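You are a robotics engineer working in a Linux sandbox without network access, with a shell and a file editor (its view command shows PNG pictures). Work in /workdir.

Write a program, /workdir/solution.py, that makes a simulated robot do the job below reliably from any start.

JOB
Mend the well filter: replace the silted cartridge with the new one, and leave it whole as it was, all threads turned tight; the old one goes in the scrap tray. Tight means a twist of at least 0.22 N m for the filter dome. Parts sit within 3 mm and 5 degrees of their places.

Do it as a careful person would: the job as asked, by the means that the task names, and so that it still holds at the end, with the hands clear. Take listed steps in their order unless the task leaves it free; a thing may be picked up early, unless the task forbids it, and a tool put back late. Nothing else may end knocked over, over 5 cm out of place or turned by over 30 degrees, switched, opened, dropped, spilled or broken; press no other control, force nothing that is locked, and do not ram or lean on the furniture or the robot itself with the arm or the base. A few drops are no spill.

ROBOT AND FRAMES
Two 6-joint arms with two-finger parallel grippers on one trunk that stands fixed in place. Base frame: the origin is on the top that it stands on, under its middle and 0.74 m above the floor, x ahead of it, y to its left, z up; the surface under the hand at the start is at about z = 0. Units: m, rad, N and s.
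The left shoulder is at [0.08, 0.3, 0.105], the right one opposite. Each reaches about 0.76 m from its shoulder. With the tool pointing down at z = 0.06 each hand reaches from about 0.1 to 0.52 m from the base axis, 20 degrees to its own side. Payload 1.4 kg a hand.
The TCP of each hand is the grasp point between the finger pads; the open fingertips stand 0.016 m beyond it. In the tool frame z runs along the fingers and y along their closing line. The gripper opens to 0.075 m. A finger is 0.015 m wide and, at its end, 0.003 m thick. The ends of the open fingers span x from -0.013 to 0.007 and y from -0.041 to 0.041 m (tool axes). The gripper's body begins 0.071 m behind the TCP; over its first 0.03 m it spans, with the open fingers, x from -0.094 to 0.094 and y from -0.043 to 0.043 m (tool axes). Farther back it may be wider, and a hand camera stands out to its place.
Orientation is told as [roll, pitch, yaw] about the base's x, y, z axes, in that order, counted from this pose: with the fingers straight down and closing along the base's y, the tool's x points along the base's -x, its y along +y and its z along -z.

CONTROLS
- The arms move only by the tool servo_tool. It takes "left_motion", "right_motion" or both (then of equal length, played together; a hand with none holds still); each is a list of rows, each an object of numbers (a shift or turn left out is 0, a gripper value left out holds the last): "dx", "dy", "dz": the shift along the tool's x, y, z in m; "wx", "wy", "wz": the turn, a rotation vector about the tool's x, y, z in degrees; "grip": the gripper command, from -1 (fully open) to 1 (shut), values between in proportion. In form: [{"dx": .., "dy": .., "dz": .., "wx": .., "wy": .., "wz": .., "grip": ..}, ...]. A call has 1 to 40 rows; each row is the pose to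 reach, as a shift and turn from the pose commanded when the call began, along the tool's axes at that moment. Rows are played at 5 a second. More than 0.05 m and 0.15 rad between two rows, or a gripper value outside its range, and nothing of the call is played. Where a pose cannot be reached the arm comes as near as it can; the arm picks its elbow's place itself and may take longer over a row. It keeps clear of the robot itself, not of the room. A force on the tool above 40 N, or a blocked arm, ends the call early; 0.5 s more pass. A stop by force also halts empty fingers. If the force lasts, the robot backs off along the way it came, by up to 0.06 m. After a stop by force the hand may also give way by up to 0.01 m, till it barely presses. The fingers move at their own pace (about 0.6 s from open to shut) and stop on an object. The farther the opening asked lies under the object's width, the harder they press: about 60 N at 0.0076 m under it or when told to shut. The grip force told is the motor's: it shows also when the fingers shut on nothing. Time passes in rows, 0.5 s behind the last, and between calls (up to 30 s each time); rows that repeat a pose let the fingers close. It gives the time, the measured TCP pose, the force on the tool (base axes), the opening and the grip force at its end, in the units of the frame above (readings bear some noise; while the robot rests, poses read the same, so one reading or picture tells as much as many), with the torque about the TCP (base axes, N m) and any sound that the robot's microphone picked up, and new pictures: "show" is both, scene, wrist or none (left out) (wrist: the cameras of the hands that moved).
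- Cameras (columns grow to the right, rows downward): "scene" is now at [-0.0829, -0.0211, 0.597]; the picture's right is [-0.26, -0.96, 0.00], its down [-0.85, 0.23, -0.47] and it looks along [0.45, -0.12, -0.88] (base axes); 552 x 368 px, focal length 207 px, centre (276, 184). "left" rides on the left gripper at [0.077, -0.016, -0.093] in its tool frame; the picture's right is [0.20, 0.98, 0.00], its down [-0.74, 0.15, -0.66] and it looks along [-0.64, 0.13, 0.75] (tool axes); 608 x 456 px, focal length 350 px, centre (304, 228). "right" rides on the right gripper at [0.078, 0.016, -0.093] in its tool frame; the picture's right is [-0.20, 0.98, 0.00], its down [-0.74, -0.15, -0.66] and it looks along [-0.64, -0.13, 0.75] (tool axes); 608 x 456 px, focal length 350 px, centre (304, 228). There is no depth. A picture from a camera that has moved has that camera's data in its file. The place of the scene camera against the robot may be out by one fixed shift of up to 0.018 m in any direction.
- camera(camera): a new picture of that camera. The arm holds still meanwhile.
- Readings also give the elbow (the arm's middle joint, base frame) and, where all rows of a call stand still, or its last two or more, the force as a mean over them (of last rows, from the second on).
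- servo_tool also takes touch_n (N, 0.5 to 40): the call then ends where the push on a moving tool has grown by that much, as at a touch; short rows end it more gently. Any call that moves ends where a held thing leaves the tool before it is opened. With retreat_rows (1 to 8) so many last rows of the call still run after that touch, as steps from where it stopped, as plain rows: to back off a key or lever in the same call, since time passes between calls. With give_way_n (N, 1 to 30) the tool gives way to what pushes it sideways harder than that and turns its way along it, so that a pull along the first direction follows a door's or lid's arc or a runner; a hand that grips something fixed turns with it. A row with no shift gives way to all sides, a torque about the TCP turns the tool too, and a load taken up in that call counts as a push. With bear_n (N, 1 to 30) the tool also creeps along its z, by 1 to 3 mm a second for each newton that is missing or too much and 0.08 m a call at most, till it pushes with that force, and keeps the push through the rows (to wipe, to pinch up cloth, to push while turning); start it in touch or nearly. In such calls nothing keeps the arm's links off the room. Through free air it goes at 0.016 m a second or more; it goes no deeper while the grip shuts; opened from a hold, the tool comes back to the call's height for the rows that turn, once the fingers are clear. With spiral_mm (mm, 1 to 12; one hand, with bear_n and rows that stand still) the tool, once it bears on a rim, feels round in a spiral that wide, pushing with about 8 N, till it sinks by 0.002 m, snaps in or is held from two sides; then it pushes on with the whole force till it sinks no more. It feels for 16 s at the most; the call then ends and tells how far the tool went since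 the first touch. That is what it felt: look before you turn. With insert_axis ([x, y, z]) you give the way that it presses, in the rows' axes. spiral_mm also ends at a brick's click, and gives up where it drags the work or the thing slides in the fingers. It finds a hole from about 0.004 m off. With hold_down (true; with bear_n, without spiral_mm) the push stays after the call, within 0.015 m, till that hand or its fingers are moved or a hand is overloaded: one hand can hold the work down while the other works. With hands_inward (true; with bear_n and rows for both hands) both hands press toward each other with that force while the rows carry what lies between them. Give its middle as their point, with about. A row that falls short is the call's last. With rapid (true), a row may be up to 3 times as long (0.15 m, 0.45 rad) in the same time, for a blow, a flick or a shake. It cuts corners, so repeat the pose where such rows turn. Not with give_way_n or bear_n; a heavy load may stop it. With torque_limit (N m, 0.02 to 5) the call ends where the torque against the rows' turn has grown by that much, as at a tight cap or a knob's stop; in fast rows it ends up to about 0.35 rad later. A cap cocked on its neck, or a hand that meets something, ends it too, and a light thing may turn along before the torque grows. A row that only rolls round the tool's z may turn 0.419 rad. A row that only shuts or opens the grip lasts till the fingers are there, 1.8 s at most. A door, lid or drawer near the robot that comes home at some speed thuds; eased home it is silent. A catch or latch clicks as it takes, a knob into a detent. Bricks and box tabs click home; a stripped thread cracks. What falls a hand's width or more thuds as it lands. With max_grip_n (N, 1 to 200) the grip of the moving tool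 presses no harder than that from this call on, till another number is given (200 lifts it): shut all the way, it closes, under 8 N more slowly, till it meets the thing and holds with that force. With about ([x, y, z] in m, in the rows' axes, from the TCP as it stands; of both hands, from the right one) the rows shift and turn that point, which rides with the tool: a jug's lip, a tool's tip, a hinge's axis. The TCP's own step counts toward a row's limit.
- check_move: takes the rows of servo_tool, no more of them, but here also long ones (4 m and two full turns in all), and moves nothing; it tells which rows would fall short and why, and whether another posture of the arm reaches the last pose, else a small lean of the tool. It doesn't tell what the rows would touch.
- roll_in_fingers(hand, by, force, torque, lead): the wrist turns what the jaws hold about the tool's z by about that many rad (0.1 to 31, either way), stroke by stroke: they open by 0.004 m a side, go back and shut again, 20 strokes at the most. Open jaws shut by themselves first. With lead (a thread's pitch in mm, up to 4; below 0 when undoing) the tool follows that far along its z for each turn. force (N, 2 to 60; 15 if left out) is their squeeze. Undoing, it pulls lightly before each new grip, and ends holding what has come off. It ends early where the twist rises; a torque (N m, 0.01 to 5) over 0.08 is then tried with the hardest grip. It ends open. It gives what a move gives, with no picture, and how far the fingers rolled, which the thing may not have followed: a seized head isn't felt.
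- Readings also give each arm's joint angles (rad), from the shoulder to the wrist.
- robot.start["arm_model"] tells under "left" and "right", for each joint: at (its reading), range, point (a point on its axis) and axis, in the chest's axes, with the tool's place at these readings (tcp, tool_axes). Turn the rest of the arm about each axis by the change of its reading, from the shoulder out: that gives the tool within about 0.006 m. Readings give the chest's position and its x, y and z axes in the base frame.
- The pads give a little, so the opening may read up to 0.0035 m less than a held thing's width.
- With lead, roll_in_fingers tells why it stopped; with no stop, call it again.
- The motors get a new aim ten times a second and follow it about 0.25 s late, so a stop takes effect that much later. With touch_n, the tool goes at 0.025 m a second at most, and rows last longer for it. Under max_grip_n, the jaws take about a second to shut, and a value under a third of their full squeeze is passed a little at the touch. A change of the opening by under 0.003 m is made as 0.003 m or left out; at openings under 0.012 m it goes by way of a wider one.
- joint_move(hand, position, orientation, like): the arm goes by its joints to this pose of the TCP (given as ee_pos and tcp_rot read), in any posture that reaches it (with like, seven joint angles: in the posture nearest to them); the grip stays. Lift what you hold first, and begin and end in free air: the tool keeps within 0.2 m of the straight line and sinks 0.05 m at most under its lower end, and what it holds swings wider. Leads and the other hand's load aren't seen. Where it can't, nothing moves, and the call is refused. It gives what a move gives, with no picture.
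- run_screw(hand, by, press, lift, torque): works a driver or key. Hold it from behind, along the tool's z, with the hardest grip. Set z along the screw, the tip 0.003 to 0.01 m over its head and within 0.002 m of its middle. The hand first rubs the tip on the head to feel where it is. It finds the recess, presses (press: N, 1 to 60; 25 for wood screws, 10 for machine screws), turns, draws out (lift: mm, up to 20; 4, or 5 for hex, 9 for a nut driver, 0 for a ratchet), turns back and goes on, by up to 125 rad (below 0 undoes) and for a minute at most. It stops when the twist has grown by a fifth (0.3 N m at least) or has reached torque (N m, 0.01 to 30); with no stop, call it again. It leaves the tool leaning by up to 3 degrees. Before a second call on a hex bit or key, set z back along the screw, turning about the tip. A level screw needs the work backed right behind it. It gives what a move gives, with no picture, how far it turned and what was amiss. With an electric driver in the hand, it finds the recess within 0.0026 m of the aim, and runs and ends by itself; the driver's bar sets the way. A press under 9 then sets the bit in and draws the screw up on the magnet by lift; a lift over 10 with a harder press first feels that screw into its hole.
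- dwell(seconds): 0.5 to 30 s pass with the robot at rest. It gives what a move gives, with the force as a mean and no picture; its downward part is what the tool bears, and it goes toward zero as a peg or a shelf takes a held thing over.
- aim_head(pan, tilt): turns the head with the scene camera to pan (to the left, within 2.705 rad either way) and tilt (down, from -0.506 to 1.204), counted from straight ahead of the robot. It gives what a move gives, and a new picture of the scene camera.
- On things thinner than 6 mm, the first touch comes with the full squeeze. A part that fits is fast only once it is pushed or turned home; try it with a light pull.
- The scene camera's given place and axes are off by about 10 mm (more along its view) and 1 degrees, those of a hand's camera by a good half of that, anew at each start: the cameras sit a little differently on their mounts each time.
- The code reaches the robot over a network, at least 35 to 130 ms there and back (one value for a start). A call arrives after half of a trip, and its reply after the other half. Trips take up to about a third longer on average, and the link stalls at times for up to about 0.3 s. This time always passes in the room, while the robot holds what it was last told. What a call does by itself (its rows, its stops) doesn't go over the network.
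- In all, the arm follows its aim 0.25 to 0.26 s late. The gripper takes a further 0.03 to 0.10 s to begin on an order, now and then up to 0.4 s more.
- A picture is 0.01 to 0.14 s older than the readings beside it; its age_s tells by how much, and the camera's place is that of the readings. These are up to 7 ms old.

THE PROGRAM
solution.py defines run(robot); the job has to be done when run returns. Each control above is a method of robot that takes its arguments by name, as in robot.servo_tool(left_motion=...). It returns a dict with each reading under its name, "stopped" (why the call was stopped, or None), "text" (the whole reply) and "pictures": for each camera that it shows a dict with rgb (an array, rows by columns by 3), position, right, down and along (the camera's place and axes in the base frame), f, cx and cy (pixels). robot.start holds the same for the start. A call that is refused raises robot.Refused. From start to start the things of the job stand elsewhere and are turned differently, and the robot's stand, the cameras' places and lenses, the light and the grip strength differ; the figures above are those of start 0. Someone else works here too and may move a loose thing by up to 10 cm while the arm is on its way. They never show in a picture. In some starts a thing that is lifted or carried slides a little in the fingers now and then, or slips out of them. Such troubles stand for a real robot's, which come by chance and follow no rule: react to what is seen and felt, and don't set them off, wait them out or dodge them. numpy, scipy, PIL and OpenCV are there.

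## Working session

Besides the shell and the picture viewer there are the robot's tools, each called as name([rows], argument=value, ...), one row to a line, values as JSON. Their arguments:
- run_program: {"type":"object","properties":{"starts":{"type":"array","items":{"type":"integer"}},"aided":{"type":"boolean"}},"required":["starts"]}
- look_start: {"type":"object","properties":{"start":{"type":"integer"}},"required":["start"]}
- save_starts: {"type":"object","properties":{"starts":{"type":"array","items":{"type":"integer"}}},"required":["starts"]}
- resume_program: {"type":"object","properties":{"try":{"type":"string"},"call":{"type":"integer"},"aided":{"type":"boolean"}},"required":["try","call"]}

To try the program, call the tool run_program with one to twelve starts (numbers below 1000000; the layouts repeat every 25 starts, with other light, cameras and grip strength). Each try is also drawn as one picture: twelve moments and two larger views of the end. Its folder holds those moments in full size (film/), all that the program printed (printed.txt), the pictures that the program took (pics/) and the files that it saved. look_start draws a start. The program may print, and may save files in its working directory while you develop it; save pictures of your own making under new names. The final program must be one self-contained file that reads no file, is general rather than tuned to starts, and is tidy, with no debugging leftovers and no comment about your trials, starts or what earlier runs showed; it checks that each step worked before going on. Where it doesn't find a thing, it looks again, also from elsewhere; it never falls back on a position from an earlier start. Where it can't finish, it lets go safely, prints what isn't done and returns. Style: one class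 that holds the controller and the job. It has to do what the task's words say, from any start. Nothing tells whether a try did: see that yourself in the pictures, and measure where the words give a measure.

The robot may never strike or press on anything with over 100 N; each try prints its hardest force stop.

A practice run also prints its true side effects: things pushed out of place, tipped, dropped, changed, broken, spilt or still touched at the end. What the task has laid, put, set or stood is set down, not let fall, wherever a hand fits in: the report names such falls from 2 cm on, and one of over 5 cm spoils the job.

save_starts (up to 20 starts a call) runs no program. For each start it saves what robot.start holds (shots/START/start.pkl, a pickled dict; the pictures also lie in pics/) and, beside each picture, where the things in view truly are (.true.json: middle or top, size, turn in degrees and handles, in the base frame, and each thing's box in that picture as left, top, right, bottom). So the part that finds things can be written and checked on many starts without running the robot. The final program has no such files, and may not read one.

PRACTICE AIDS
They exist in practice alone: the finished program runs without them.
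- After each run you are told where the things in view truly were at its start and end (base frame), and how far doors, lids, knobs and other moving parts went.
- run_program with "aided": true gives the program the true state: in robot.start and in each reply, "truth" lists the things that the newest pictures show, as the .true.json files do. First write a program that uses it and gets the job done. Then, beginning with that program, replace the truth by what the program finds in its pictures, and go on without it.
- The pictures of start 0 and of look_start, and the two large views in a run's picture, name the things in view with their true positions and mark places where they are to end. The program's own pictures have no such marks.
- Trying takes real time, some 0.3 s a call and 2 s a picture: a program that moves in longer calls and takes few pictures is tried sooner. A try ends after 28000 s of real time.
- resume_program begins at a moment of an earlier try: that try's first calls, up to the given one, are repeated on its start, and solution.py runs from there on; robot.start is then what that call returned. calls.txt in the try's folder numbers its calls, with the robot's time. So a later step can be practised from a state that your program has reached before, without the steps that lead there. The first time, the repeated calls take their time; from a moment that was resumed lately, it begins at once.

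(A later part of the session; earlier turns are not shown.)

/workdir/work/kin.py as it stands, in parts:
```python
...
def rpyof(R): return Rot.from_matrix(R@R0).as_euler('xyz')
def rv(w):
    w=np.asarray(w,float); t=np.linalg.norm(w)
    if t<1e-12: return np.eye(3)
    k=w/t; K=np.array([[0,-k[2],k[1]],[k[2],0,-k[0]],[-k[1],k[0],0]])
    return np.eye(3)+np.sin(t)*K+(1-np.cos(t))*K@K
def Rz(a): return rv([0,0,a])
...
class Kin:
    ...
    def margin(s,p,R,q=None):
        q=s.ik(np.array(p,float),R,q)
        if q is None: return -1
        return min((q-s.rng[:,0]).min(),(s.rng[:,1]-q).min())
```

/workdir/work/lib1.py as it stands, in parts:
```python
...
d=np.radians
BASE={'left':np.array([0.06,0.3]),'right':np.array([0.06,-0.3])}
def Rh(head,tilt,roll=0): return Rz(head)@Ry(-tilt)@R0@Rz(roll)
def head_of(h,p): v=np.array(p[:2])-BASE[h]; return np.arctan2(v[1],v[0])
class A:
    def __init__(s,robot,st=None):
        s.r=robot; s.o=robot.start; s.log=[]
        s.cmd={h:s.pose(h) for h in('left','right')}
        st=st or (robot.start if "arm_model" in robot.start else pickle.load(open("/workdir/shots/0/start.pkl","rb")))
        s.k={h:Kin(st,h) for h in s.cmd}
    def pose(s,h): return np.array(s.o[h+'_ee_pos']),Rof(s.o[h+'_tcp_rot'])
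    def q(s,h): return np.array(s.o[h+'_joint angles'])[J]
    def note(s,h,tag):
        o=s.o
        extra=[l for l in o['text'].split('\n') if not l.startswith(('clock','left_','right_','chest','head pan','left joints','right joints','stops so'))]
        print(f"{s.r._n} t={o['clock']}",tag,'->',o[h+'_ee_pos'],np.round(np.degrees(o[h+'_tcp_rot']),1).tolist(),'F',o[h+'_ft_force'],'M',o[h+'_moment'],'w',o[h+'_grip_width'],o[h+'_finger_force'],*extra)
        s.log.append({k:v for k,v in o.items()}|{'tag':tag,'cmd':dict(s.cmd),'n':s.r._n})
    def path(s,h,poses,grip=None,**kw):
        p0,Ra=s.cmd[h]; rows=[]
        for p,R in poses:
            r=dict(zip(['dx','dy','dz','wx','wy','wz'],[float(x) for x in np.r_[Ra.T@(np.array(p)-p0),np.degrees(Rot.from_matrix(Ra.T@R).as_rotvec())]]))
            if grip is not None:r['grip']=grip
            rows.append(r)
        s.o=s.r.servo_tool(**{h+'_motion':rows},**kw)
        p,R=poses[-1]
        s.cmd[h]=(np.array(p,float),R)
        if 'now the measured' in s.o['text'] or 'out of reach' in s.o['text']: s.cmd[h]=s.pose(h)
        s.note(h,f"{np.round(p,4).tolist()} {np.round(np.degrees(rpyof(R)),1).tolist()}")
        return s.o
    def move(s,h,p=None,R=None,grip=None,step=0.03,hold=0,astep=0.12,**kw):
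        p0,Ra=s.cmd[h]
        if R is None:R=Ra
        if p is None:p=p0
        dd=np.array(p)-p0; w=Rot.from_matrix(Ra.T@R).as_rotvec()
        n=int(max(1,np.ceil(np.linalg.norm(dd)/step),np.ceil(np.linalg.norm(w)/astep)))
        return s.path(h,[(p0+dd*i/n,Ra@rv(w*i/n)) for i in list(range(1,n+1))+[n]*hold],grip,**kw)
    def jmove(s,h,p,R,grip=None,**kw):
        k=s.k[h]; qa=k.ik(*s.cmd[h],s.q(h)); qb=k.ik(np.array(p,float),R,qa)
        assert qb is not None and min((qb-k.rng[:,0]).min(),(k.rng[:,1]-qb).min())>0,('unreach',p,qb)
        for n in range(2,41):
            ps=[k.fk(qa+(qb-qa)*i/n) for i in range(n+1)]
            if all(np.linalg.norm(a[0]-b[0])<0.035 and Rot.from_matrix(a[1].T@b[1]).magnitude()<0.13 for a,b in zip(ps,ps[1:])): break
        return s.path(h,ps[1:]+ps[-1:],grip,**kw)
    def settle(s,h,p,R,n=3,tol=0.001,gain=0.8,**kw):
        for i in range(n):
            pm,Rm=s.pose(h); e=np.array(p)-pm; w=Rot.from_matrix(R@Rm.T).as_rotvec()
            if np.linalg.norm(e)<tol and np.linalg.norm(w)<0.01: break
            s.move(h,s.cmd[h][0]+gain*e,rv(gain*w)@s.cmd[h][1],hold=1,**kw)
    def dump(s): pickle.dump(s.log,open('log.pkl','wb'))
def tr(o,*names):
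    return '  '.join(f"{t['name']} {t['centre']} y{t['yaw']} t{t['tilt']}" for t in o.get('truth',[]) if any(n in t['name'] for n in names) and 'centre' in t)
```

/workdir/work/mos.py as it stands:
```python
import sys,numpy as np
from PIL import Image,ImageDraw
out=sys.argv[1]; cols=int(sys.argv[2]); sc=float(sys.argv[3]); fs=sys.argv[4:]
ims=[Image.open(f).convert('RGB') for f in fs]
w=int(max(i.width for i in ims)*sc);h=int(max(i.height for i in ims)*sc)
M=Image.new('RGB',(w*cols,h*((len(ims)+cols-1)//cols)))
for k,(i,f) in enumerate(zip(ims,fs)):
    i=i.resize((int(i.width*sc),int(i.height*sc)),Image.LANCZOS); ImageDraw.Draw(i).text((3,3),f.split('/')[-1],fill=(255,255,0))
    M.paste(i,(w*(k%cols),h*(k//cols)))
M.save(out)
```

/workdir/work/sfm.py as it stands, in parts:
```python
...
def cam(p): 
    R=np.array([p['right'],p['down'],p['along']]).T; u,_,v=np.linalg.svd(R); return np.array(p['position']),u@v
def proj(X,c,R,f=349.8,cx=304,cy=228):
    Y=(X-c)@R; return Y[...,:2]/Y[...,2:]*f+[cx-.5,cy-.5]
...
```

View /workdir/work/a.png

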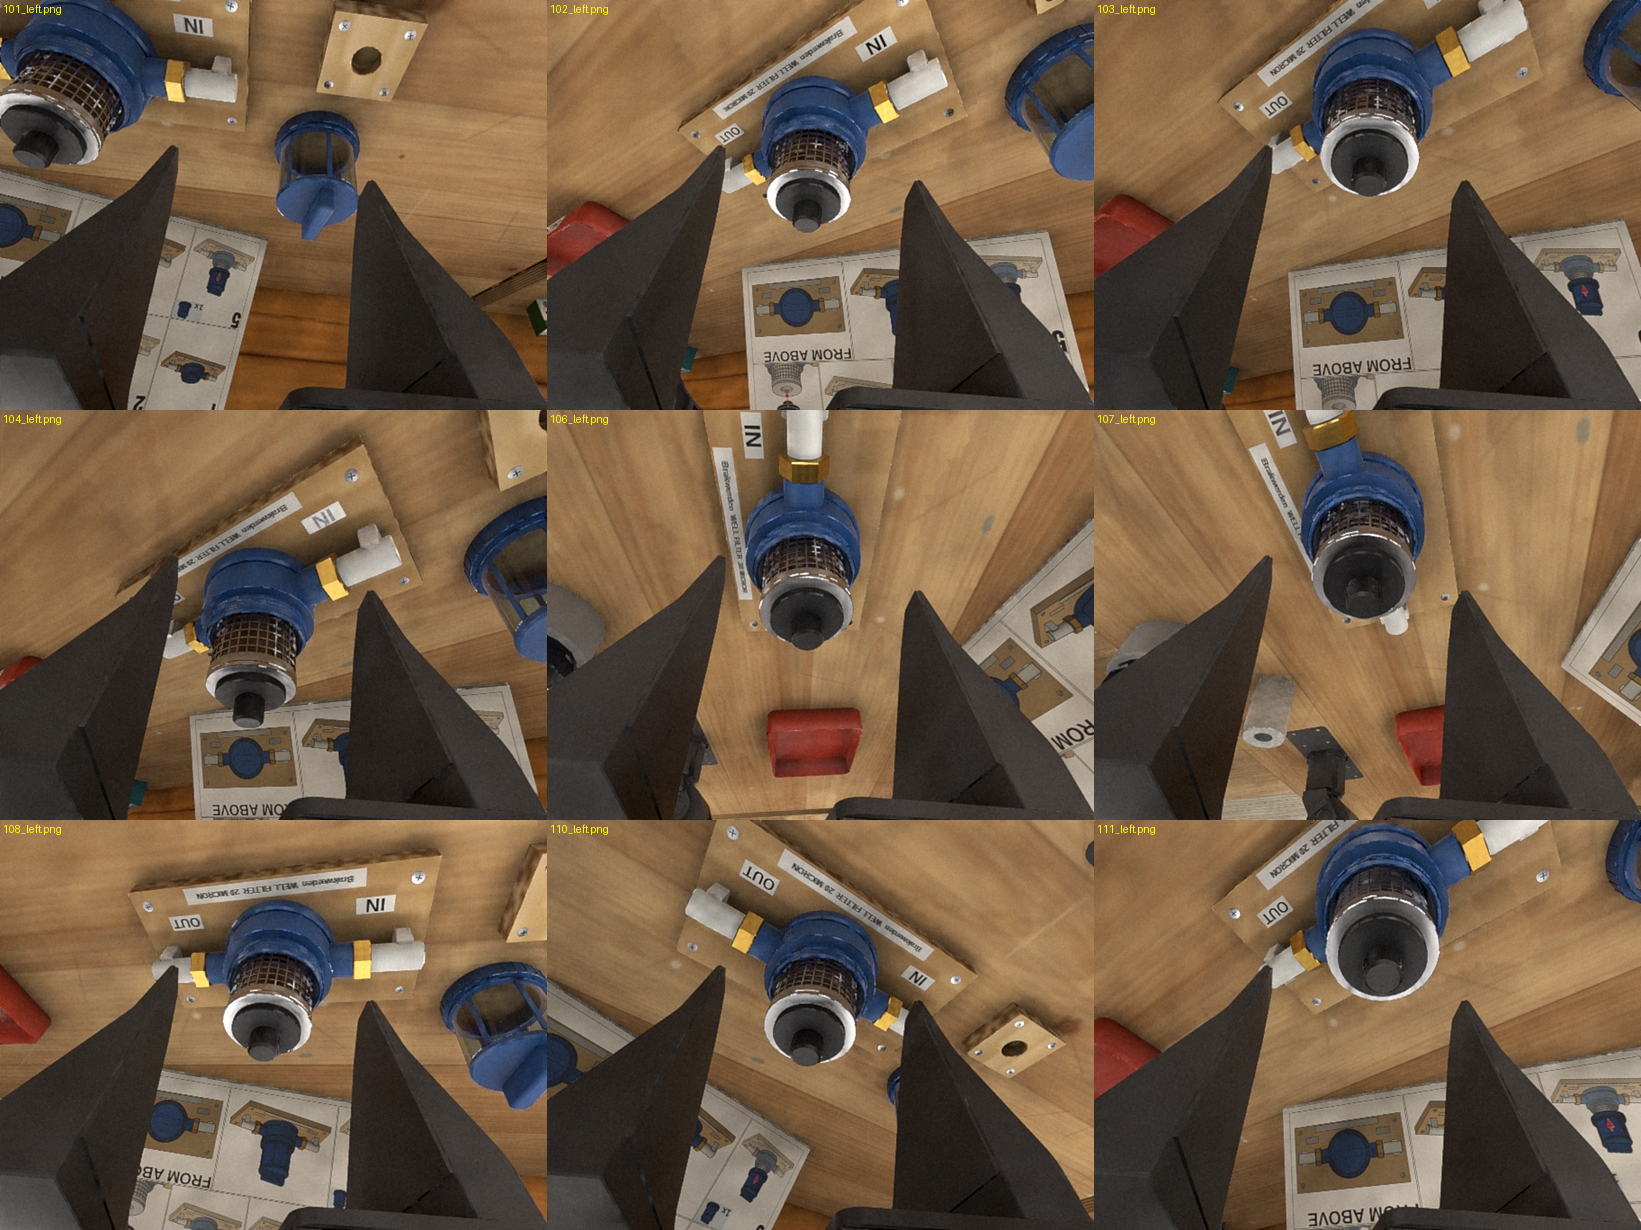

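```bash
cd /workdir; cat > work/fit0.py <<'E'
from sfm import *
from scipy.ndimage import map_coordinates
def chans(rgb):
    f=cv2.GaussianBlur(rgb.astype(np.float32),(0,0),0.7)+6
    return dict(chroma=(f[...,2]-f[...,0])/f.sum(-1),lb=np.log(f[...,2]),lum=np.log(f.sum(-1)/3),b=f[...,2]/150)
def rect(cx,cy,w,h,z,step=0.004):
    X=[];N=[]
    for (ax,s) in [(0,1),(0,-1),(1,1),(1,-1)]:
        L=(h,w)[ax]; n=max(2,int(L/step)); t=(np.arange(n)+.5)/n-.5
        for u in t*(L-0.002):
            X.append([cx+s*w/2,cy+u,z] if ax==0 else [cx+u,cy+s*h/2,z]); N.append([s,0,0] if ax==0 else [0,s,0])
    return np.array(X),np.array(N,float)
def circ(cx,cy,r,z,n=12):
    a=np.arange(n)*2*np.pi/n; N=np.c_[np.cos(a),np.sin(a),0*a]; return N*r+[cx,cy,z],N
def board():
    parts=[rect(0,-0.052,0.130,0.012,0.014),rect(-0.072,-0.032,0.026,0.012,0.014,0.003),rect(0.072,-0.032,0.026,0.012,0.014,0.003)]
    parts+=[circ(sx*0.098,sy*0.048,0.004,0.0145) for sx in(1,-1) for sy in(1,-1)]
    return np.vstack([p[0] for p in parts]),np.vstack([p[1] for p in parts])
def search(ch,uv,nrm,W,minm):
    s=np.arange(-W-2,W+2.01,0.5); tg=nrm[:,::-1]*[1,-1]
    pr=0
    for t in(-1,0,1):
        q=uv[:,None]+s[None,:,None]*nrm[:,None]+t*tg[:,None]
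        pr=pr+map_coordinates(ch,[q[...,1],q[...,0]],order=1,mode='nearest')/3
    g=pr[:,:-4]-pr[:,4:]; ss=s[2:-2]
    pk=(g[:,1:-1]>=g[:,2:])&(g[:,1:-1]>g[:,:-2])&(g[:,1:-1]>minm)
    sc=np.where(pk,np.minimum(g[:,1:-1],3*minm)*np.exp(-0.5*(ss[1:-1]/W)**2),0); k=sc.argmax(1)+1; i=np.arange(len(uv))
    a,b,c=g[i,k-1],g[i,k],g[i,k+1]
    return ss[k]+0.5*np.clip(0.5*(a-c)/(a-2*b+c-1e-9),-1,1),sc.max(1)>0
def fitboard(p,c,R,O,yaw):
    X,N=board(); X=X@Rz(yaw).T+O; N=N@Rz(yaw).T; C=chans(p['rgb']); T=np.cross([0,0,1],N)
    for W,key,mm in [(12,'chroma',.04),(8,'chroma',.04),(5,'chroma',.04),(3,'b',.08),(2,'b',.08),(2,'b',.08)]:
        uv=proj(X,c,R); t=proj(X+1e-4*T,c,R)-uv; n=t[:,::-1]*[1,-1]; n/=np.linalg.norm(n,axis=1)[:,None]
        n*=np.sign(((proj(X+1e-4*N,c,R)-uv)*n).sum(1))[:,None]
        off,ok=search(C[key],uv,n,W,mm); ok&=(uv>3).all(1)&(uv<[604,452]).all(1)
        o=uv+n*(off+2.5)[:,None]; ok&=map_coordinates(C['chroma'],o.T[::-1],order=1)<-0.12
        m=uv+n*off[:,None]; pv=X[ok].mean(0)
        def un(x): Q=rv(x[3:]); return Q@(c-pv)+pv+x[:3],Q@R
        f=least_squares(lambda x:np.r_[((proj(X[ok],*un(x))-m[ok])*n[ok]).sum(1),x[:3]/0.02,x[3:]/(0.02 if W>4 else 0.1)],np.zeros(6),loss='cauchy',f_scale=max(0.3,W/5))
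        c,R=un(f.x)
    return c,R,ok.sum(),np.median(abs(f.fun[:-6]))
def coarse(p,c,R,O,yaw):
    X,N=board(); X=X@Rz(yaw).T+O; N=N@Rz(yaw).T; C=chans(p['rgb'])['chroma']; C=np.clip(C,-0.3,0.0)
    best=(-1,)
    for dx in np.arange(-0.04,0.041,0.002):
        D=np.array([[dx,dy,0] for dy in np.arange(-0.04,0.041,0.002)])[:,None]
        a=proj(X-0.002*N+D,c,R); b=proj(X+0.002*N+D,c,R)
        va=map_coordinates(C,[a[...,1],a[...,0]],order=0,cval=-1); vb=map_coordinates(C,[b[...,1],b[...,0]],order=0,cval=1)
        s=np.clip(va-vb,0,0.15).mean(1); k=s.argmax()
        if s[k]>best[0]: best=(s[k],D[k,0])
    return c-best[1],R
E
cat > work/t4.py <<'E'
from fit0 import *
O=np.array([0.25,0.1,0]); yaw=-np.pi/2
for run in ['005','008']:
    L=[l for l in pickle.load(open(f'runs/{run}_start0/log.pkl','rb')) if l['pictures']]
    L=L[:13] if run=='005' else L[-8:]
    out=[]
    for l in L:
        p=l['pictures']['left']; c0,Rr=cam(p); c,R,n,e=fitboard(p,*coarse(p,c0,Rr,O,yaw),O,yaw)
        print(np.round((c-c0)*1e3,1),np.round(np.degrees(Rot.from_matrix(R@Rr.T).as_rotvec()),2),n,e.round(2))
        out.append((p['rgb'],c,R))
    pickle.dump(out,open(f'work/v{run}.pkl','wb'))
E
python3 work/t4.py
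```

```text
[-0.8 -7.3 -9.2] [-0.48 -0.53 -0.52] 117 0.22
[  2.2 -12.6  -5. ] [ 0.47  0.37 -0.2 ] 73 0.2
[ 2.8 -6.3 -7.8] [-0.36  0.37 -0.41] 116 0.2
[-2.4 -9.6 -9.7] [-0.6  -0.75 -0.25] 98 0.22
[-9.2 -9.  -7.7] [-0.43 -1.81  0.29] 84 0.24
[-16.5   1.5  -5.8] [-2.27 -3.22  0.64] 69 0.23
[-11.9  -5.7 -13. ] [-1.21 -2.56  0.05] 65 0.13
[ 3.3 -6.4 -8.2] [-0.32  0.03 -0.45] 135 0.23
[ 0.9 -3.1 -9.6] [-0.5  -0.36 -0.49] 157 0.27
[ 4.2 -2.6 -8.4] [-0.43  0.65 -0.1 ] 144 0.2
[-1.1  1.7 -9.1] [-1.    0.11 -0.57] 144 0.24
[ 3.8 -0.9 -7.6] [-0.96  0.74 -0.47] 148 0.18
[ 0.2 -8.1 -7.9] [-0.4  -0.13 -0.33] 124 0.2
[ 5.4 -6.4 -7.8] [-0.33  0.92 -0.18] 131 0.17
[ 0.2 -7.3 -9.4] [-0.19 -0.35 -0.07] 101 0.21
[ 2.2 -5.5 -8.5] [-0.3   0.07 -0.23] 113 0.23
[-13.8  -7.7  -8.9] [-0.7  -3.02  0.16] 89 0.17
[-10.1  -7.2 -10.3] [-0.58 -1.65  0.25] 70 0.16
[ 2.8 -3.1 -8.9] [-0.49  0.1  -0.33] 163 0.24
[ 0.2  0.3 -9.2] [-0.82 -0.05 -0.38] 160 0.2
[ -0.6  -6.9 -10.7] [-0.46 -0.43 -0.  ] 93 0.18
```

```bash
cd /workdir; python3 - <<'E'
s=open('work/lib1.py').read()
s=s.replace("""        p0,Ra=s.cmd[h]; rows=[]
""","""        p0,Ra=s.cmd[h]; rows=[]; m0=s.pose(h)
""").replace("""        s.note(h,f"{np.round(p,4)""","""        elif 'as far along as' in s.o['text']:
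            pts=np.array([p0]+[x[0] for x in poses]); u=pts[-1]-p0; u/=np.linalg.norm(u)+1e-9
            s.cmd[h]=(p0+u*(u@(s.pose(h)[0]-m0[0])),Ra)
        s.note(h,f"{np.round(p,4)""")
s=s.replace("""o[h+'_finger_force'],*extra)""","""o[h+'_finger_force'],*[e[:s.wide] for e in extra])""").replace("class A:\n","class A:\n    wide=70\n")
open('work/lib1.py','w').write(s)
E
tail -1 runs/008_start0/calls.txt
cat work/kin.py work/lib1.py > solution.py; cat >> solution.py <<'E'
def run(robot):
    a=A(robot); h='left'; c=np.array([0.251,0.101,0])
    Z=lambda z:c+[0,0,z]
    R=Rh(d(-46),d(10))
    def down(p,z):
        a.move(h,[p[0],p[1],z+0.015]); a.settle(h,[p[0],p[1],z+0.015],a.cmd[h][1],n=1)
        a.move(h,a.cmd[h][0]-[0,0,0.025],step=0.004,touch_n=5,show='wrist')
    try:
        a.move(h,Z(0.145),R,grip=0,hold=1); a.settle(h,Z(0.145),R,n=1)
        a.move(h,a.cmd[h][0]-[0,0,0.021],step=0.005,hold=1,show='wrist')
        a.move(h,grip=1,hold=3,max_grip_n=30,show='wrist')
        for i in range(4):
            a.move(h,a.cmd[h][0]+[0,0,0.004 if i<3 else 0.03],step=0.005,hold=1); print(tr(a.o,'scre','bung','silt'))
        a.move(h,[0.24,0.21,0.16],Rh(d(-25),d(10)),show='wrist')
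        down([0.24,0.21],0.035); print(tr(a.o,'bung'))
        a.move(h,grip=0,hold=2,show='wrist'); print(tr(a.o,'bung'))
        a.move(h,[0.22,0.22,0.07],grip=-1,show='wrist'); print(tr(a.o,'bung'))
        a.move(h,[0.22,0.22,0.15]); a.move(h,Z(0.15),R,show='wrist');a.move(h,Z(0.125),R); a.settle(h,Z(0.125),R,n=1)
        a.move(h,a.cmd[h][0]-[0,0,0.033],step=0.005,hold=1,show='wrist')
        a.move(h,grip=1,hold=3,max_grip_n=20,show='wrist')
        for dz in [0.005,0.03,0.045]:
            a.move(h,a.cmd[h][0]+[0,0,dz],step=0.005,hold=1,show='wrist'); print(tr(a.o,'scre','silt'))
        a.move(h,[0.36,0.16,0.17],Rh(d(-25),d(10)),show='wrist')
        down([0.36,0.16],0.052); print(tr(a.o,'scre'))
        a.move(h,grip=-1,hold=2,show='wrist'); a.move(h,[0.36,0.16,0.10]);a.move(h,[0.33,0.17,0.14],show='wrist')
        a.move(h,Z(0.15),R,show='wrist');a.move(h,Z(0.125),R); a.settle(h,Z(0.125),R,n=1)
        a.move(h,a.cmd[h][0]-[0,0,0.036],step=0.005,hold=1,show='wrist')
        a.move(h,grip=1,hold=3,max_grip_n=30,show='wrist')
        for dz in [0.004,0.004,0.004,0.02,0.04]:
            a.move(h,a.cmd[h][0]+[0,0,dz],step=0.005,hold=1,show='wrist'); print(tr(a.o,'silt'))
        a.move(h,[0.33,0.01,0.16],Rh(d(-46),d(10)),show='wrist')
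        down([0.33,0.01],0.06); print(tr(a.o,'silt'))
        a.move(h,grip=-1,hold=2); a.move(h,[0.33,0.01,0.12]);a.move(h,[0.30,0.04,0.14],show='wrist')
        for az,dist,z,tilt in [(-46,0.0,0.14,0),(-46,0.03,0.11,0),(-46,0.07,0.12,5),(-110,0.04,0.12,0),(0,0.04,0.12,0)]:
            p=c-dist*np.array([np.cos(d(az)),np.sin(d(az)),0]); p[2]=z
            hd=head_of(h,p)
            a.jmove(h,p,Rh(hd,d(tilt),hd-d(az)),show='wrist')
    finally: a.dump()
E
```

```text
88 146.1 s servo_tool
```

resume_program(try="008_start0", call=88, aided=true)

```text
start 0: the program ran to its end; ended at 224 s after 52 calls; force stops 0; side effects: none; picture: runs/009_start0/film.png
truly, at the start (base frame, m): new cartridge middle [0.073, -0.091, 0.035], turned -170.0 degrees; wire screen middle [0.25, 0.1, 0.071], turned -90.0 degrees; filter dome middle [0.25, 0.1, 0.102], turned -90.0 degrees; scrap top [0.27, -0.29, 0.004], turned -90.0 degrees; scrap tray middle [0.27, -0.29, 0.018], turned -90.0 degrees; leaflet middle [0.568, 0.021, 0.133], turned -106.0 degrees; seal grease box middle [0.665, -0.64, 0.028], turned -75.0 degrees
truly, at the end (base frame, m): new cartridge middle [0.073, -0.091, 0.035], turned -170.0 degrees; wire screen middle [0.362, 0.157, 0.031], turned -71.0 degrees; sealing bung middle [0.19, 0.256, 0.017], turned -173.0 degrees; filter dome middle [0.326, 0.281, 0.049], turned -5.0 degrees; silted cartridge middle [0.297, 0.032, 0.05], turned -91.0 degrees; scrap top [0.27, -0.29, 0.004], turned -90.0 degrees; scrap tray middle [0.27, -0.29, 0.018], turned -90.0 degrees; leaflet middle [0.568, 0.021, 0.133], turned -106.0 degrees; seal grease box middle [0.665, -0.64, 0.028], turned -75.0 degrees
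, 0.099, 0.073] y-91.0 t1
40 t=203.1 [0.268, 0.0883, 0.1224] [1.4, -16.7, -45.7] -> [0.2503, 0.0991, 0.1161] [-0.2, -9.9, -46.3] F [-2.5, 3.3, -3.6] M [-0.01, -0.08, 0.04] w 0.0461 28.5
silted cartridge [0.253, 0.093, 0.094] y-91.0 t1
41 t=205.5 [0.268, 0.0883, 0.1624] [1.4, -16.7, -45.7] -> [0.2552, 0.0961, 0.1556] [-0.2, -10.0, -46.1] F [-5.3, 3.7, -5.0] M [-0.02, -0.07, 0.02] w 0.0461 29.3
silted cartridge [0.256, 0.089, 0.134] y-91.0 t1
42 t=206.9 [0.33, 0.01, 0.16] [-0.0, -10.0, -46.0] -> [0.3197, 0.0132, 0.1415] [-1.4, -4.8, -46.8] F [-4.2, 5.4, -3.6] M [0.03, -0.04, -0.04] w 0.0461 28.7
43 t=208.1 [0.33, 0.01, 0.075] [-0.0, -10.0, -46.0] -> [0.2966, 0.0361, 0.071] [-1.4, -0.1, -46.6] F [0.6, 0.2, 23.0] M [-0.02, -0.31, -0.06] w 0.0461 29.3
44 t=209.3 [0.3567, -0.0109, 0.0782] [1.1, -18.0, -45.7] -> [0.2991, 0.0357, 0.0704] [-1.2, -0.7, -46.0] F [-6.6, 6.3, 23.1] M [0.21, 0.05, -0.02] w 0.0461 29.0
45 t=210.3 [0.3567, -0.0109, 0.0532] [1.1, -18.0, -45.7] -> [0.2974, 0.0367, 0.0721] [-1.2, -0.7, -46.2] F [-4.3, 5.2, 0.4] M [-0.08, -0.08, -0.05] w 0.0461 28.8 stopped in row 2 (left hand): the force on the tool changed by as much
silted cartridge [0.299, 0.032, 0.05] y-91.0 t2
46 t=212.6 [0.3567, -0.0109, 0.0799] [1.1, -18.0, -45.7] -> [0.2974, 0.0368, 0.0726] [-1.2, -0.7, -46.2] F [-0.5, 0.5, 0.7] M [0.0, 0.01, 0.0] w 0.0751 0.0
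47 t=213.6 [0.33, 0.01, 0.12] [1.1, -18.0, -45.7] -> [0.2853, 0.0469, 0.1144] [-1.2, -1.4, -46.6] F [0.2, 0.4, -2.5] M [-0.05, -0.05, -0.04] w 0.0751 0.0
48 t=214.5 [0.3, 0.04, 0.14] [1.1, -18.0, -45.7] -> [0.2611, 0.0712, 0.1492] [-1.2, -1.4, -46.5] F [5.4, -4.4, 2.6] M [-0.07, -0.05, -0.06] w 0.0751 0.3
49 t=215.5 [0.251, 0.101, 0.14] [-0.0, -0.0, -46.0] -> [0.2464, 0.0915, 0.1525] [-1.1, 4.4, -46.1] F [3.7, -5.0, 1.6] M [0.0, -0.09, 0.04] w 0.0751 0.1 left hand out of reach, approached as far as the arm can: row 2 (row 2
50 t=216.7 [0.2302, 0.1226, 0.11] [0.0, 0.0, -46.0] -> [0.2236, 0.1255, 0.1109] [-0.8, 1.1, -45.9] F [3.6, -4.9, 1.8] M [-0.01, 0.09, 0.06] w 0.0751 0.0
51 t=217.9 [0.2024, 0.1514, 0.12] [-0.0, -5.0, -46.0] -> [0.1979, 0.1536, 0.1207] [-0.5, -4.1, -46.1] F [2.7, -2.2, 2.5] M [0.06, 0.06, 0.01] w 0.0751 0.1
52 t=220.6 [0.2647, 0.1386, 0.12] [-0.0, 0.0, -110.0] -> [0.262, 0.1399, 0.1201] [0.1, -0.5, -109.6] F [-2.8, 4.2, -3.4] M [-0.08, -0.01, 0.06] w 0.0751 0.0
53 t=224.4 [0.211, 0.101, 0.12] [0.0, 0.0, -0.0] -> [0.2073, 0.1051, 0.1192] [0.0, 0.7, -0.9] F [1.7, -1.8, 0.5] M [-0.01, -0.01, -0.06] w 0.0751 0.0
```

```bash
cd /workdir; P=$(ls -d runs/* | tail -1); sed -E 's/t=[0-9.]+ //; s/\] \[[-0-9., ]+\] ->/] ->/; s/M \[[^]]*\]//' $P/printed.txt | head -62 | cut -c1-200; ls $P/pics/*_left.png | wc -l
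```

```text
2 [0.251, 0.101, 0.145] -> [0.2483, 0.1034, 0.145] [-0.1, -8.7, -46.2] F [3.7, -4.8, 3.9]  w 0.0371 0.0
3 [0.2532, 0.0991, 0.145] -> [0.2511, 0.1008, 0.1444] [-0.1, -9.9, -46.3] F [3.4, -2.7, 2.0]  w 0.0371 0.0
4 [0.2532, 0.0991, 0.124] -> [0.2504, 0.1026, 0.1248] [0.0, -9.6, -46.4] F [2.5, -3.8, 5.6]  w 0.0371 0.1
5 [0.2532, 0.0991, 0.124] -> [0.2513, 0.1021, 0.1247] [0.4, -10.2, -46.6] F [1.3, -0.7, 5.7]  w 0.0168 26.9
6 [0.2532, 0.0991, 0.128] -> [0.2516, 0.101, 0.1265] [0.4, -10.2, -46.7] F [-3.7, 4.8, -3.5]  w 0.0168 26.4
wire screen [0.251, 0.098, 0.071] y-90.0 t1  sealing bung [0.251, 0.098, 0.107] y-90.0 t0  silted cartridge [0.25, 0.099, 0.063] y-90.0 t1
7 [0.2532, 0.0991, 0.132] -> [0.252, 0.1008, 0.13] [0.4, -10.3, -46.7] F [-3.8, 4.6, -3.8]  w 0.0168 26.3
wire screen [0.251, 0.098, 0.071] y-90.0 t2  sealing bung [0.251, 0.098, 0.111] y-90.0 t0  silted cartridge [0.251, 0.099, 0.064] y-90.0 t2
8 [0.2532, 0.0991, 0.136] -> [0.2529, 0.0997, 0.1347] [0.4, -10.6, -46.7] F [-2.6, 2.4, -3.3]  w 0.0168 26.5
wire screen [0.251, 0.098, 0.071] y-90.0 t0  sealing bung [0.252, 0.096, 0.116] y-90.0 t0  silted cartridge [0.25, 0.099, 0.063] y-90.0 t0
9 [0.2532, 0.0991, 0.166] -> [0.254, 0.0987, 0.1654] [0.4, -11.0, -46.8] F [-4.6, 4.1, -4.8]  w 0.0168 26.6
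wire screen [0.251, 0.098, 0.071] y-90.0 t0  sealing bung [0.253, 0.095, 0.146] y-90.0 t1  silted cartridge [0.25, 0.099, 0.063] y-90.0 t0
10 [0.24, 0.21, 0.16] -> [0.2437, 0.2097, 0.162] [0.5, -10.1, -25.6] F [2.8, -1.7, 2.0]  w 0.0168 26.4
11 [0.24, 0.21, 0.05] -> [0.2265, 0.2182, 0.0556] [0.6, -6.0, -25.6] F [-3.9, 0.4, 20.4]  w 0.0171 28.1
12 [0.2508, 0.2034, 0.0455] -> [0.2255, 0.2185, 0.0507] [0.1, -6.0, -25.3] F [-5.6, 2.6, 25.3]  w 0.0168 26.3
13 [0.2508, 0.2034, 0.0205] -> [0.2245, 0.219, 0.051] [0.1, -5.9, -25.4] F [-2.8, 1.9, 4.5]  w 0.0168 26.9 stopped in row 2 (left hand): the force on the tool changed by as much
sealing bung [0.228, 0.215, 0.033] y-75.0 t39
14 [0.2508, 0.2034, 0.0458] -> [0.2233, 0.2198, 0.0516] [0.1, -5.5, -25.4] F [0.0, 0.6, 0.9]  w 0.0377 0.0
sealing bung [0.227, 0.215, 0.032] y-75.0 t43
15 [0.22, 0.22, 0.07] -> [0.2015, 0.2322, 0.0766] [0.1, -6.9, -25.0] F [-0.6, -0.6, -3.5]  w 0.0748 0.2
sealing bung [0.203, 0.237, 0.017] y149.0 t131
16 [0.22, 0.22, 0.15] -> [0.2121, 0.2261, 0.156] [0.1, -7.4, -25.6] F [-1.3, 2.0, -2.5]  w 0.0748 0.0
17 [0.251, 0.101, 0.15] -> [0.2346, 0.1092, 0.1462] [-1.7, -2.8, -45.8] F [-2.6, 3.0, -2.3]  w 0.0748 0.2
18 [0.251, 0.101, 0.125] -> [0.2302, 0.1134, 0.1223] [-1.8, -1.5, -46.0] F [3.3, -3.9, 2.4]  w 0.0748 0.1
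19 [0.2676, 0.0911, 0.1272] -> [0.2469, 0.1002, 0.1215] [-1.1, -9.1, -45.8] F [3.9, -3.6, 2.7]  w 0.0748 0.1
20 [0.2676, 0.0911, 0.0942] -> [0.2444, 0.104, 0.0889] [-0.9, -9.2, -46.1] F [4.4, -4.1, 3.3]  w 0.0748 0.1
21 [0.2676, 0.0911, 0.0942] -> [0.2453, 0.1047, 0.0887] [-0.2, -9.3, -46.3] F [-3.4, 3.0, 0.0]  w 0.0548 17.8
22 [0.2676, 0.0911, 0.0992] -> [0.2464, 0.1049, 0.0937] [-0.2, -9.3, -46.2] F [-3.3, 2.6, -2.4]  w 0.0548 17.6
wire screen [0.25, 0.098, 0.076] y-92.0 t0  silted cartridge [0.25, 0.099, 0.063] y-92.0 t0
23 [0.2676, 0.0911, 0.1292] -> [0.2496, 0.1029, 0.1237] [-0.2, -9.5, -46.1] F [-4.1, 3.8, -5.0]  w 0.0548 17.2
wire screen [0.253, 0.095, 0.106] y-92.0 t0  silted cartridge [0.251, 0.097, 0.065] y-92.0 t6
24 [0.2676, 0.0911, 0.1742] -> [0.2555, 0.0979, 0.1678] [-0.3, -10.0, -46.0] F [-5.2, 4.0, -4.8]  w 0.0548 17.6
wire screen [0.258, 0.089, 0.15] y-92.0 t1  silted cartridge [0.25, 0.1, 0.063] y-92.0 t0
25 [0.36, 0.16, 0.17] -> [0.3473, 0.1643, 0.1584] [0.3, -3.6, -26.0] F [-4.8, 2.7, -4.6]  w 0.0548 17.5
26 [0.36, 0.16, 0.067] -> [0.3282, 0.1767, 0.0608] [0.3, -0.8, -25.5] F [3.8, -1.3, 10.3]  w 0.0548 18.5
27 [0.3854, 0.1466, 0.072] -> [0.3583, 0.1601, 0.0569] [0.4, -9.3, -25.6] F [2.8, -0.2, -0.2]  w 0.0548 17.1
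28 [0.3854, 0.1466, 0.047] -> [0.3555, 0.1608, 0.0462] [0.4, -9.3, -25.7] F [-1.5, 0.5, -1.1]  w 0.0548 17.5 stopped in row 6 (left hand): the force on the tool changed by as much
wire screen [0.361, 0.157, 0.031] y-71.0 t0
29 [0.3854, 0.1466, 0.0613] -> [0.3581, 0.1603, 0.0474] [0.4, -9.7, -25.6] F [0.3, -1.3, 0.4]  w 0.0748 0.1
30 [0.36, 0.16, 0.1] -> [0.3425, 0.1687, 0.0867] [0.4, -10.8, -25.5] F [-0.7, 0.9, -2.7]  w 0.0748 0.0
31 [0.33, 0.17, 0.14] -> [0.3178, 0.1767, 0.132] [0.4, -11.0, -26.0] F [0.1, 1.0, -2.5]  w 0.0748 0.1
32 [0.251, 0.101, 0.15] -> [0.2383, 0.11, 0.1469] [-1.8, -3.9, -46.5] F [-3.4, 3.6, -3.0]  w 0.0748 0.1
33 [0.251, 0.101, 0.125] -> [0.2298, 0.1169, 0.1233] [-1.8, -1.7, -46.6] F [4.0, -4.0, 0.6]  w 0.0748 0.1
34 [0.268, 0.0883, 0.1264] -> [0.2484, 0.0998, 0.1208] [-1.0, -8.9, -46.2] F [4.2, -4.2, 2.4]  w 0.0748 0.1
35 [0.268, 0.0883, 0.0904] -> [0.2444, 0.1011, 0.0861] [-0.9, -9.3, -46.4] F [2.8, -1.4, 1.6]  w 0.0748 0.1
36 [0.268, 0.0883, 0.0904] -> [0.2467, 0.1039, 0.0851] [0.3, -9.1, -46.4] F [2.9, -0.1, 0.8]  w 0.0461 28.8
37 [0.268, 0.0883, 0.0944] -> [0.2465, 0.1035, 0.0872] [0.3, -9.2, -46.4] F [-1.4, 2.8, -4.0]  w 0.0461 28.6
silted cartridge [0.25, 0.099, 0.065] y-91.0 t1
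38 [0.268, 0.0883, 0.0984] -> [0.2471, 0.1036, 0.0913] [0.3, -9.1, -46.4] F [-0.8, 3.3, -4.5]  w 0.0461 28.6
silted cartridge [0.25, 0.099, 0.069] y-91.0 t1
39 [0.268, 0.0883, 0.1024] -> [0.2478, 0.1039, 0.0946] [0.3, -9.1, -46.2] F [-1.9, 2.1, -4.6]  w 0.0461 28.5
silted cartridge [0.25, 0.099, 0.073] y-91.0 t1
40 [0.268, 0.0883, 0.1224] -> [0.2503, 0.0991, 0.1161] [-0.2, -9.9, -46.3] F [-2.5, 3.3, -3.6]  w 0.0461 28.5
silted cartridge [0.253, 0.093, 0.094] y-91.0 t1
41 [0.268, 0.0883, 0.1624] -> [0.2552, 0.0961, 0.1556] [-0.2, -10.0, -46.1] F [-5.3, 3.7, -5.0]  w 0.0461 29.3
silted cartridge [0.256, 0.089, 0.134] y-91.0 t1
42 [0.33, 0.01, 0.16] -> [0.3197, 0.0132, 0.1415] [-1.4, -4.8, -46.8] F [-4.2, 5.4, -3.6]  w 0.0461 28.7
43 [0.33, 0.01, 0.075] -> [0.2966, 0.0361, 0.071] [-1.4, -0.1, -46.6] F [0.6, 0.2, 23.0]  w 0.0461 29.3
44 [0.3567, -0.0109, 0.0782] -> [0.2991, 0.0357, 0.0704] [-1.2, -0.7, -46.0] F [-6.6, 6.3, 23.1]  w 0.0461 29.0
45 [0.3567, -0.0109, 0.0532] -> [0.2974, 0.0367, 0.0721] [-1.2, -0.7, -46.2] F [-4.3, 5.2, 0.4]  w 0.0461 28.8 stopped in row 2 (left hand): the force on the tool changed by as much
silted cartridge [0.299, 0.032, 0.05] y-91.0 t2
46 [0.3567, -0.0109, 0.0799] -> [0.2974, 0.0368, 0.0726] [-1.2, -0.7, -46.2] F [-0.5, 0.5, 0.7]  w 0.0751 0.0
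33
```

```bash
cd /workdir; P=runs/009_start0; python3 work/mos.py work/a.png 4 0.75 $(ls $P/pics/*_left.png | sed -n '3,4p;7,8p;10p;13p;16,18p;20p;25p;29,33p')
```

```text
(no output)
```

View /workdir/work/a.png

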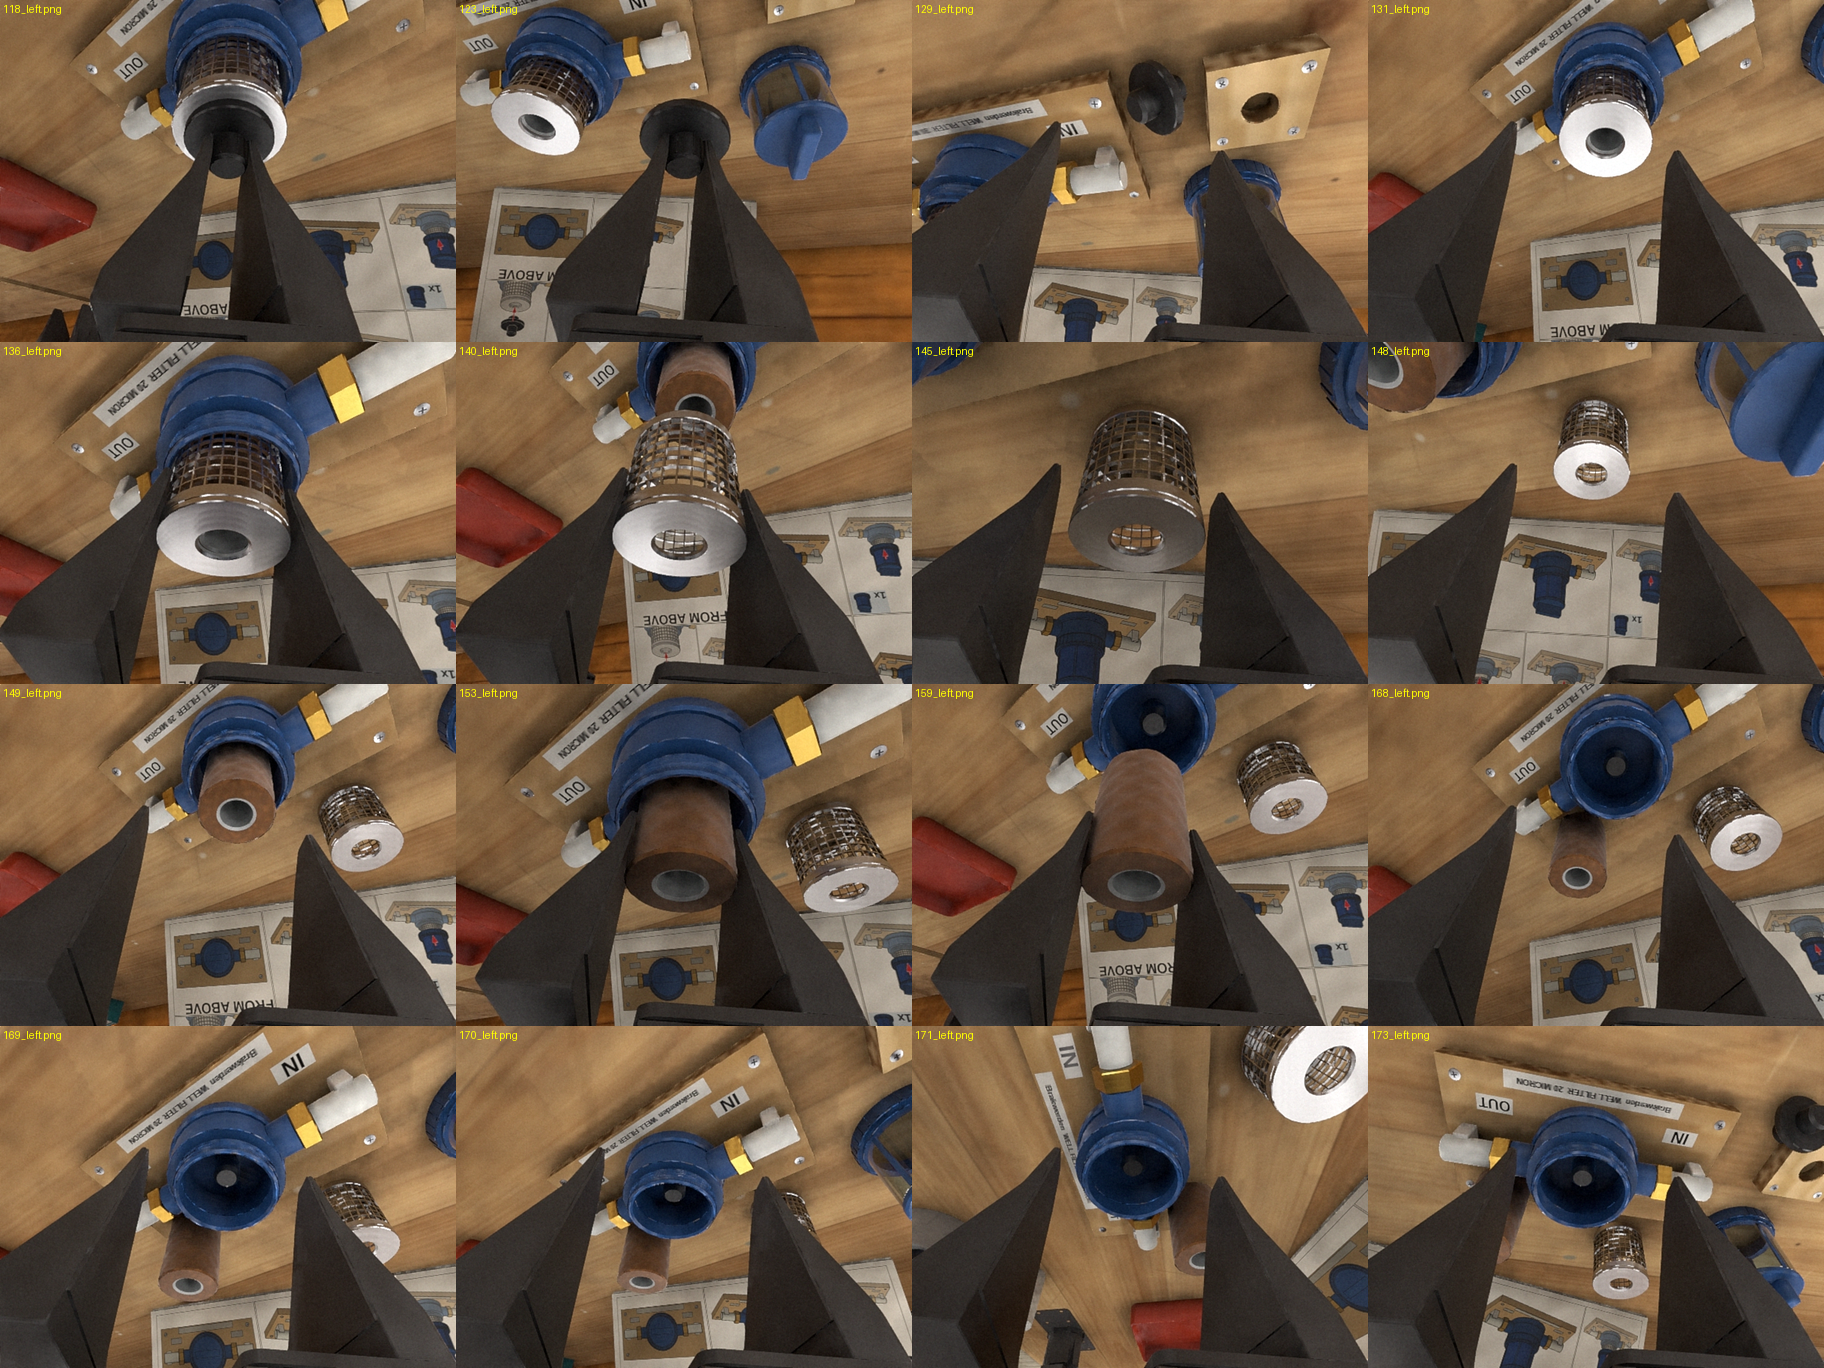

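```bash
cd /workdir; cat work/kin.py work/lib1.py > solution.py; cat >> solution.py <<'E'
def run(robot):
    a=A(robot); T={t['name']:t for t in robot.start['truth']}
    c=np.array(T['filter dome']['centre'])*[1,1,0]; h='left' if c[1]>0 else 'right'
    a.note=lambda h,tag:a.log.append(dict(a.o)|{'tag':tag,'cmd':dict(a.cmd),'n':robot._n})
    try:
        p,R=a.pose(h); hd=head_of(h,p)
        a.move(h,np.r_[BASE[h]+0.29*np.array([np.cos(hd),np.sin(hd)]),0.21],Rh(hd,d(17)))
        h0=np.degrees(head_of(h,c))
        for az,dist,z,tilt in [(0,0.07,0.20,15),(0,0.03,0.22,15),(-35,0.08,0.19,10),(-70,0.07,0.19,5),(-85,0.05,0.18,5),(-40,0.04,0.22,10),(0,0.05,0.18,10),(35,0.08,0.19,10),(70,0.07,0.19,5),(85,0.05,0.18,5),(40,0.04,0.22,10),(0,0.06,0.18,25),(0,0.07,0.20,15)]:
            az+=h0
            p=c-dist*np.array([np.cos(d(az)),np.sin(d(az)),0]); p[2]=z
            hd=head_of(h,p)
            R=Rh(hd,d(tilt),hd-d(az))
            while a.k[h].margin(p,R,a.q(h))<0.04 and tilt<40: tilt+=2; R=Rh(hd,d(tilt),hd-d(az))
            if tilt<40: a.jmove(h,p,R,show='wrist')
            e=np.array(a.o[h+'_ee_pos'])-p
            if a.o['stopped'] or 'out of reach' in a.o['text']: print(a.o['text'])
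        p=p+[0,0,0.02]
        for g in [0,1]: a.move(h,grip=g,hold=2,show='wrist')
        o=robot.joint_move(hand=h,position=[float(x) for x in p],orientation=[float(x) for x in rpyof(R)])
        print(a.o['clock'],o['clock'],p.round(4),rpyof(R).round(3),o[h+'_ee_pos'],o[h+'_tcp_rot'],o['stopped'])
    finally: a.dump()
E
```

```text
(no output)
```

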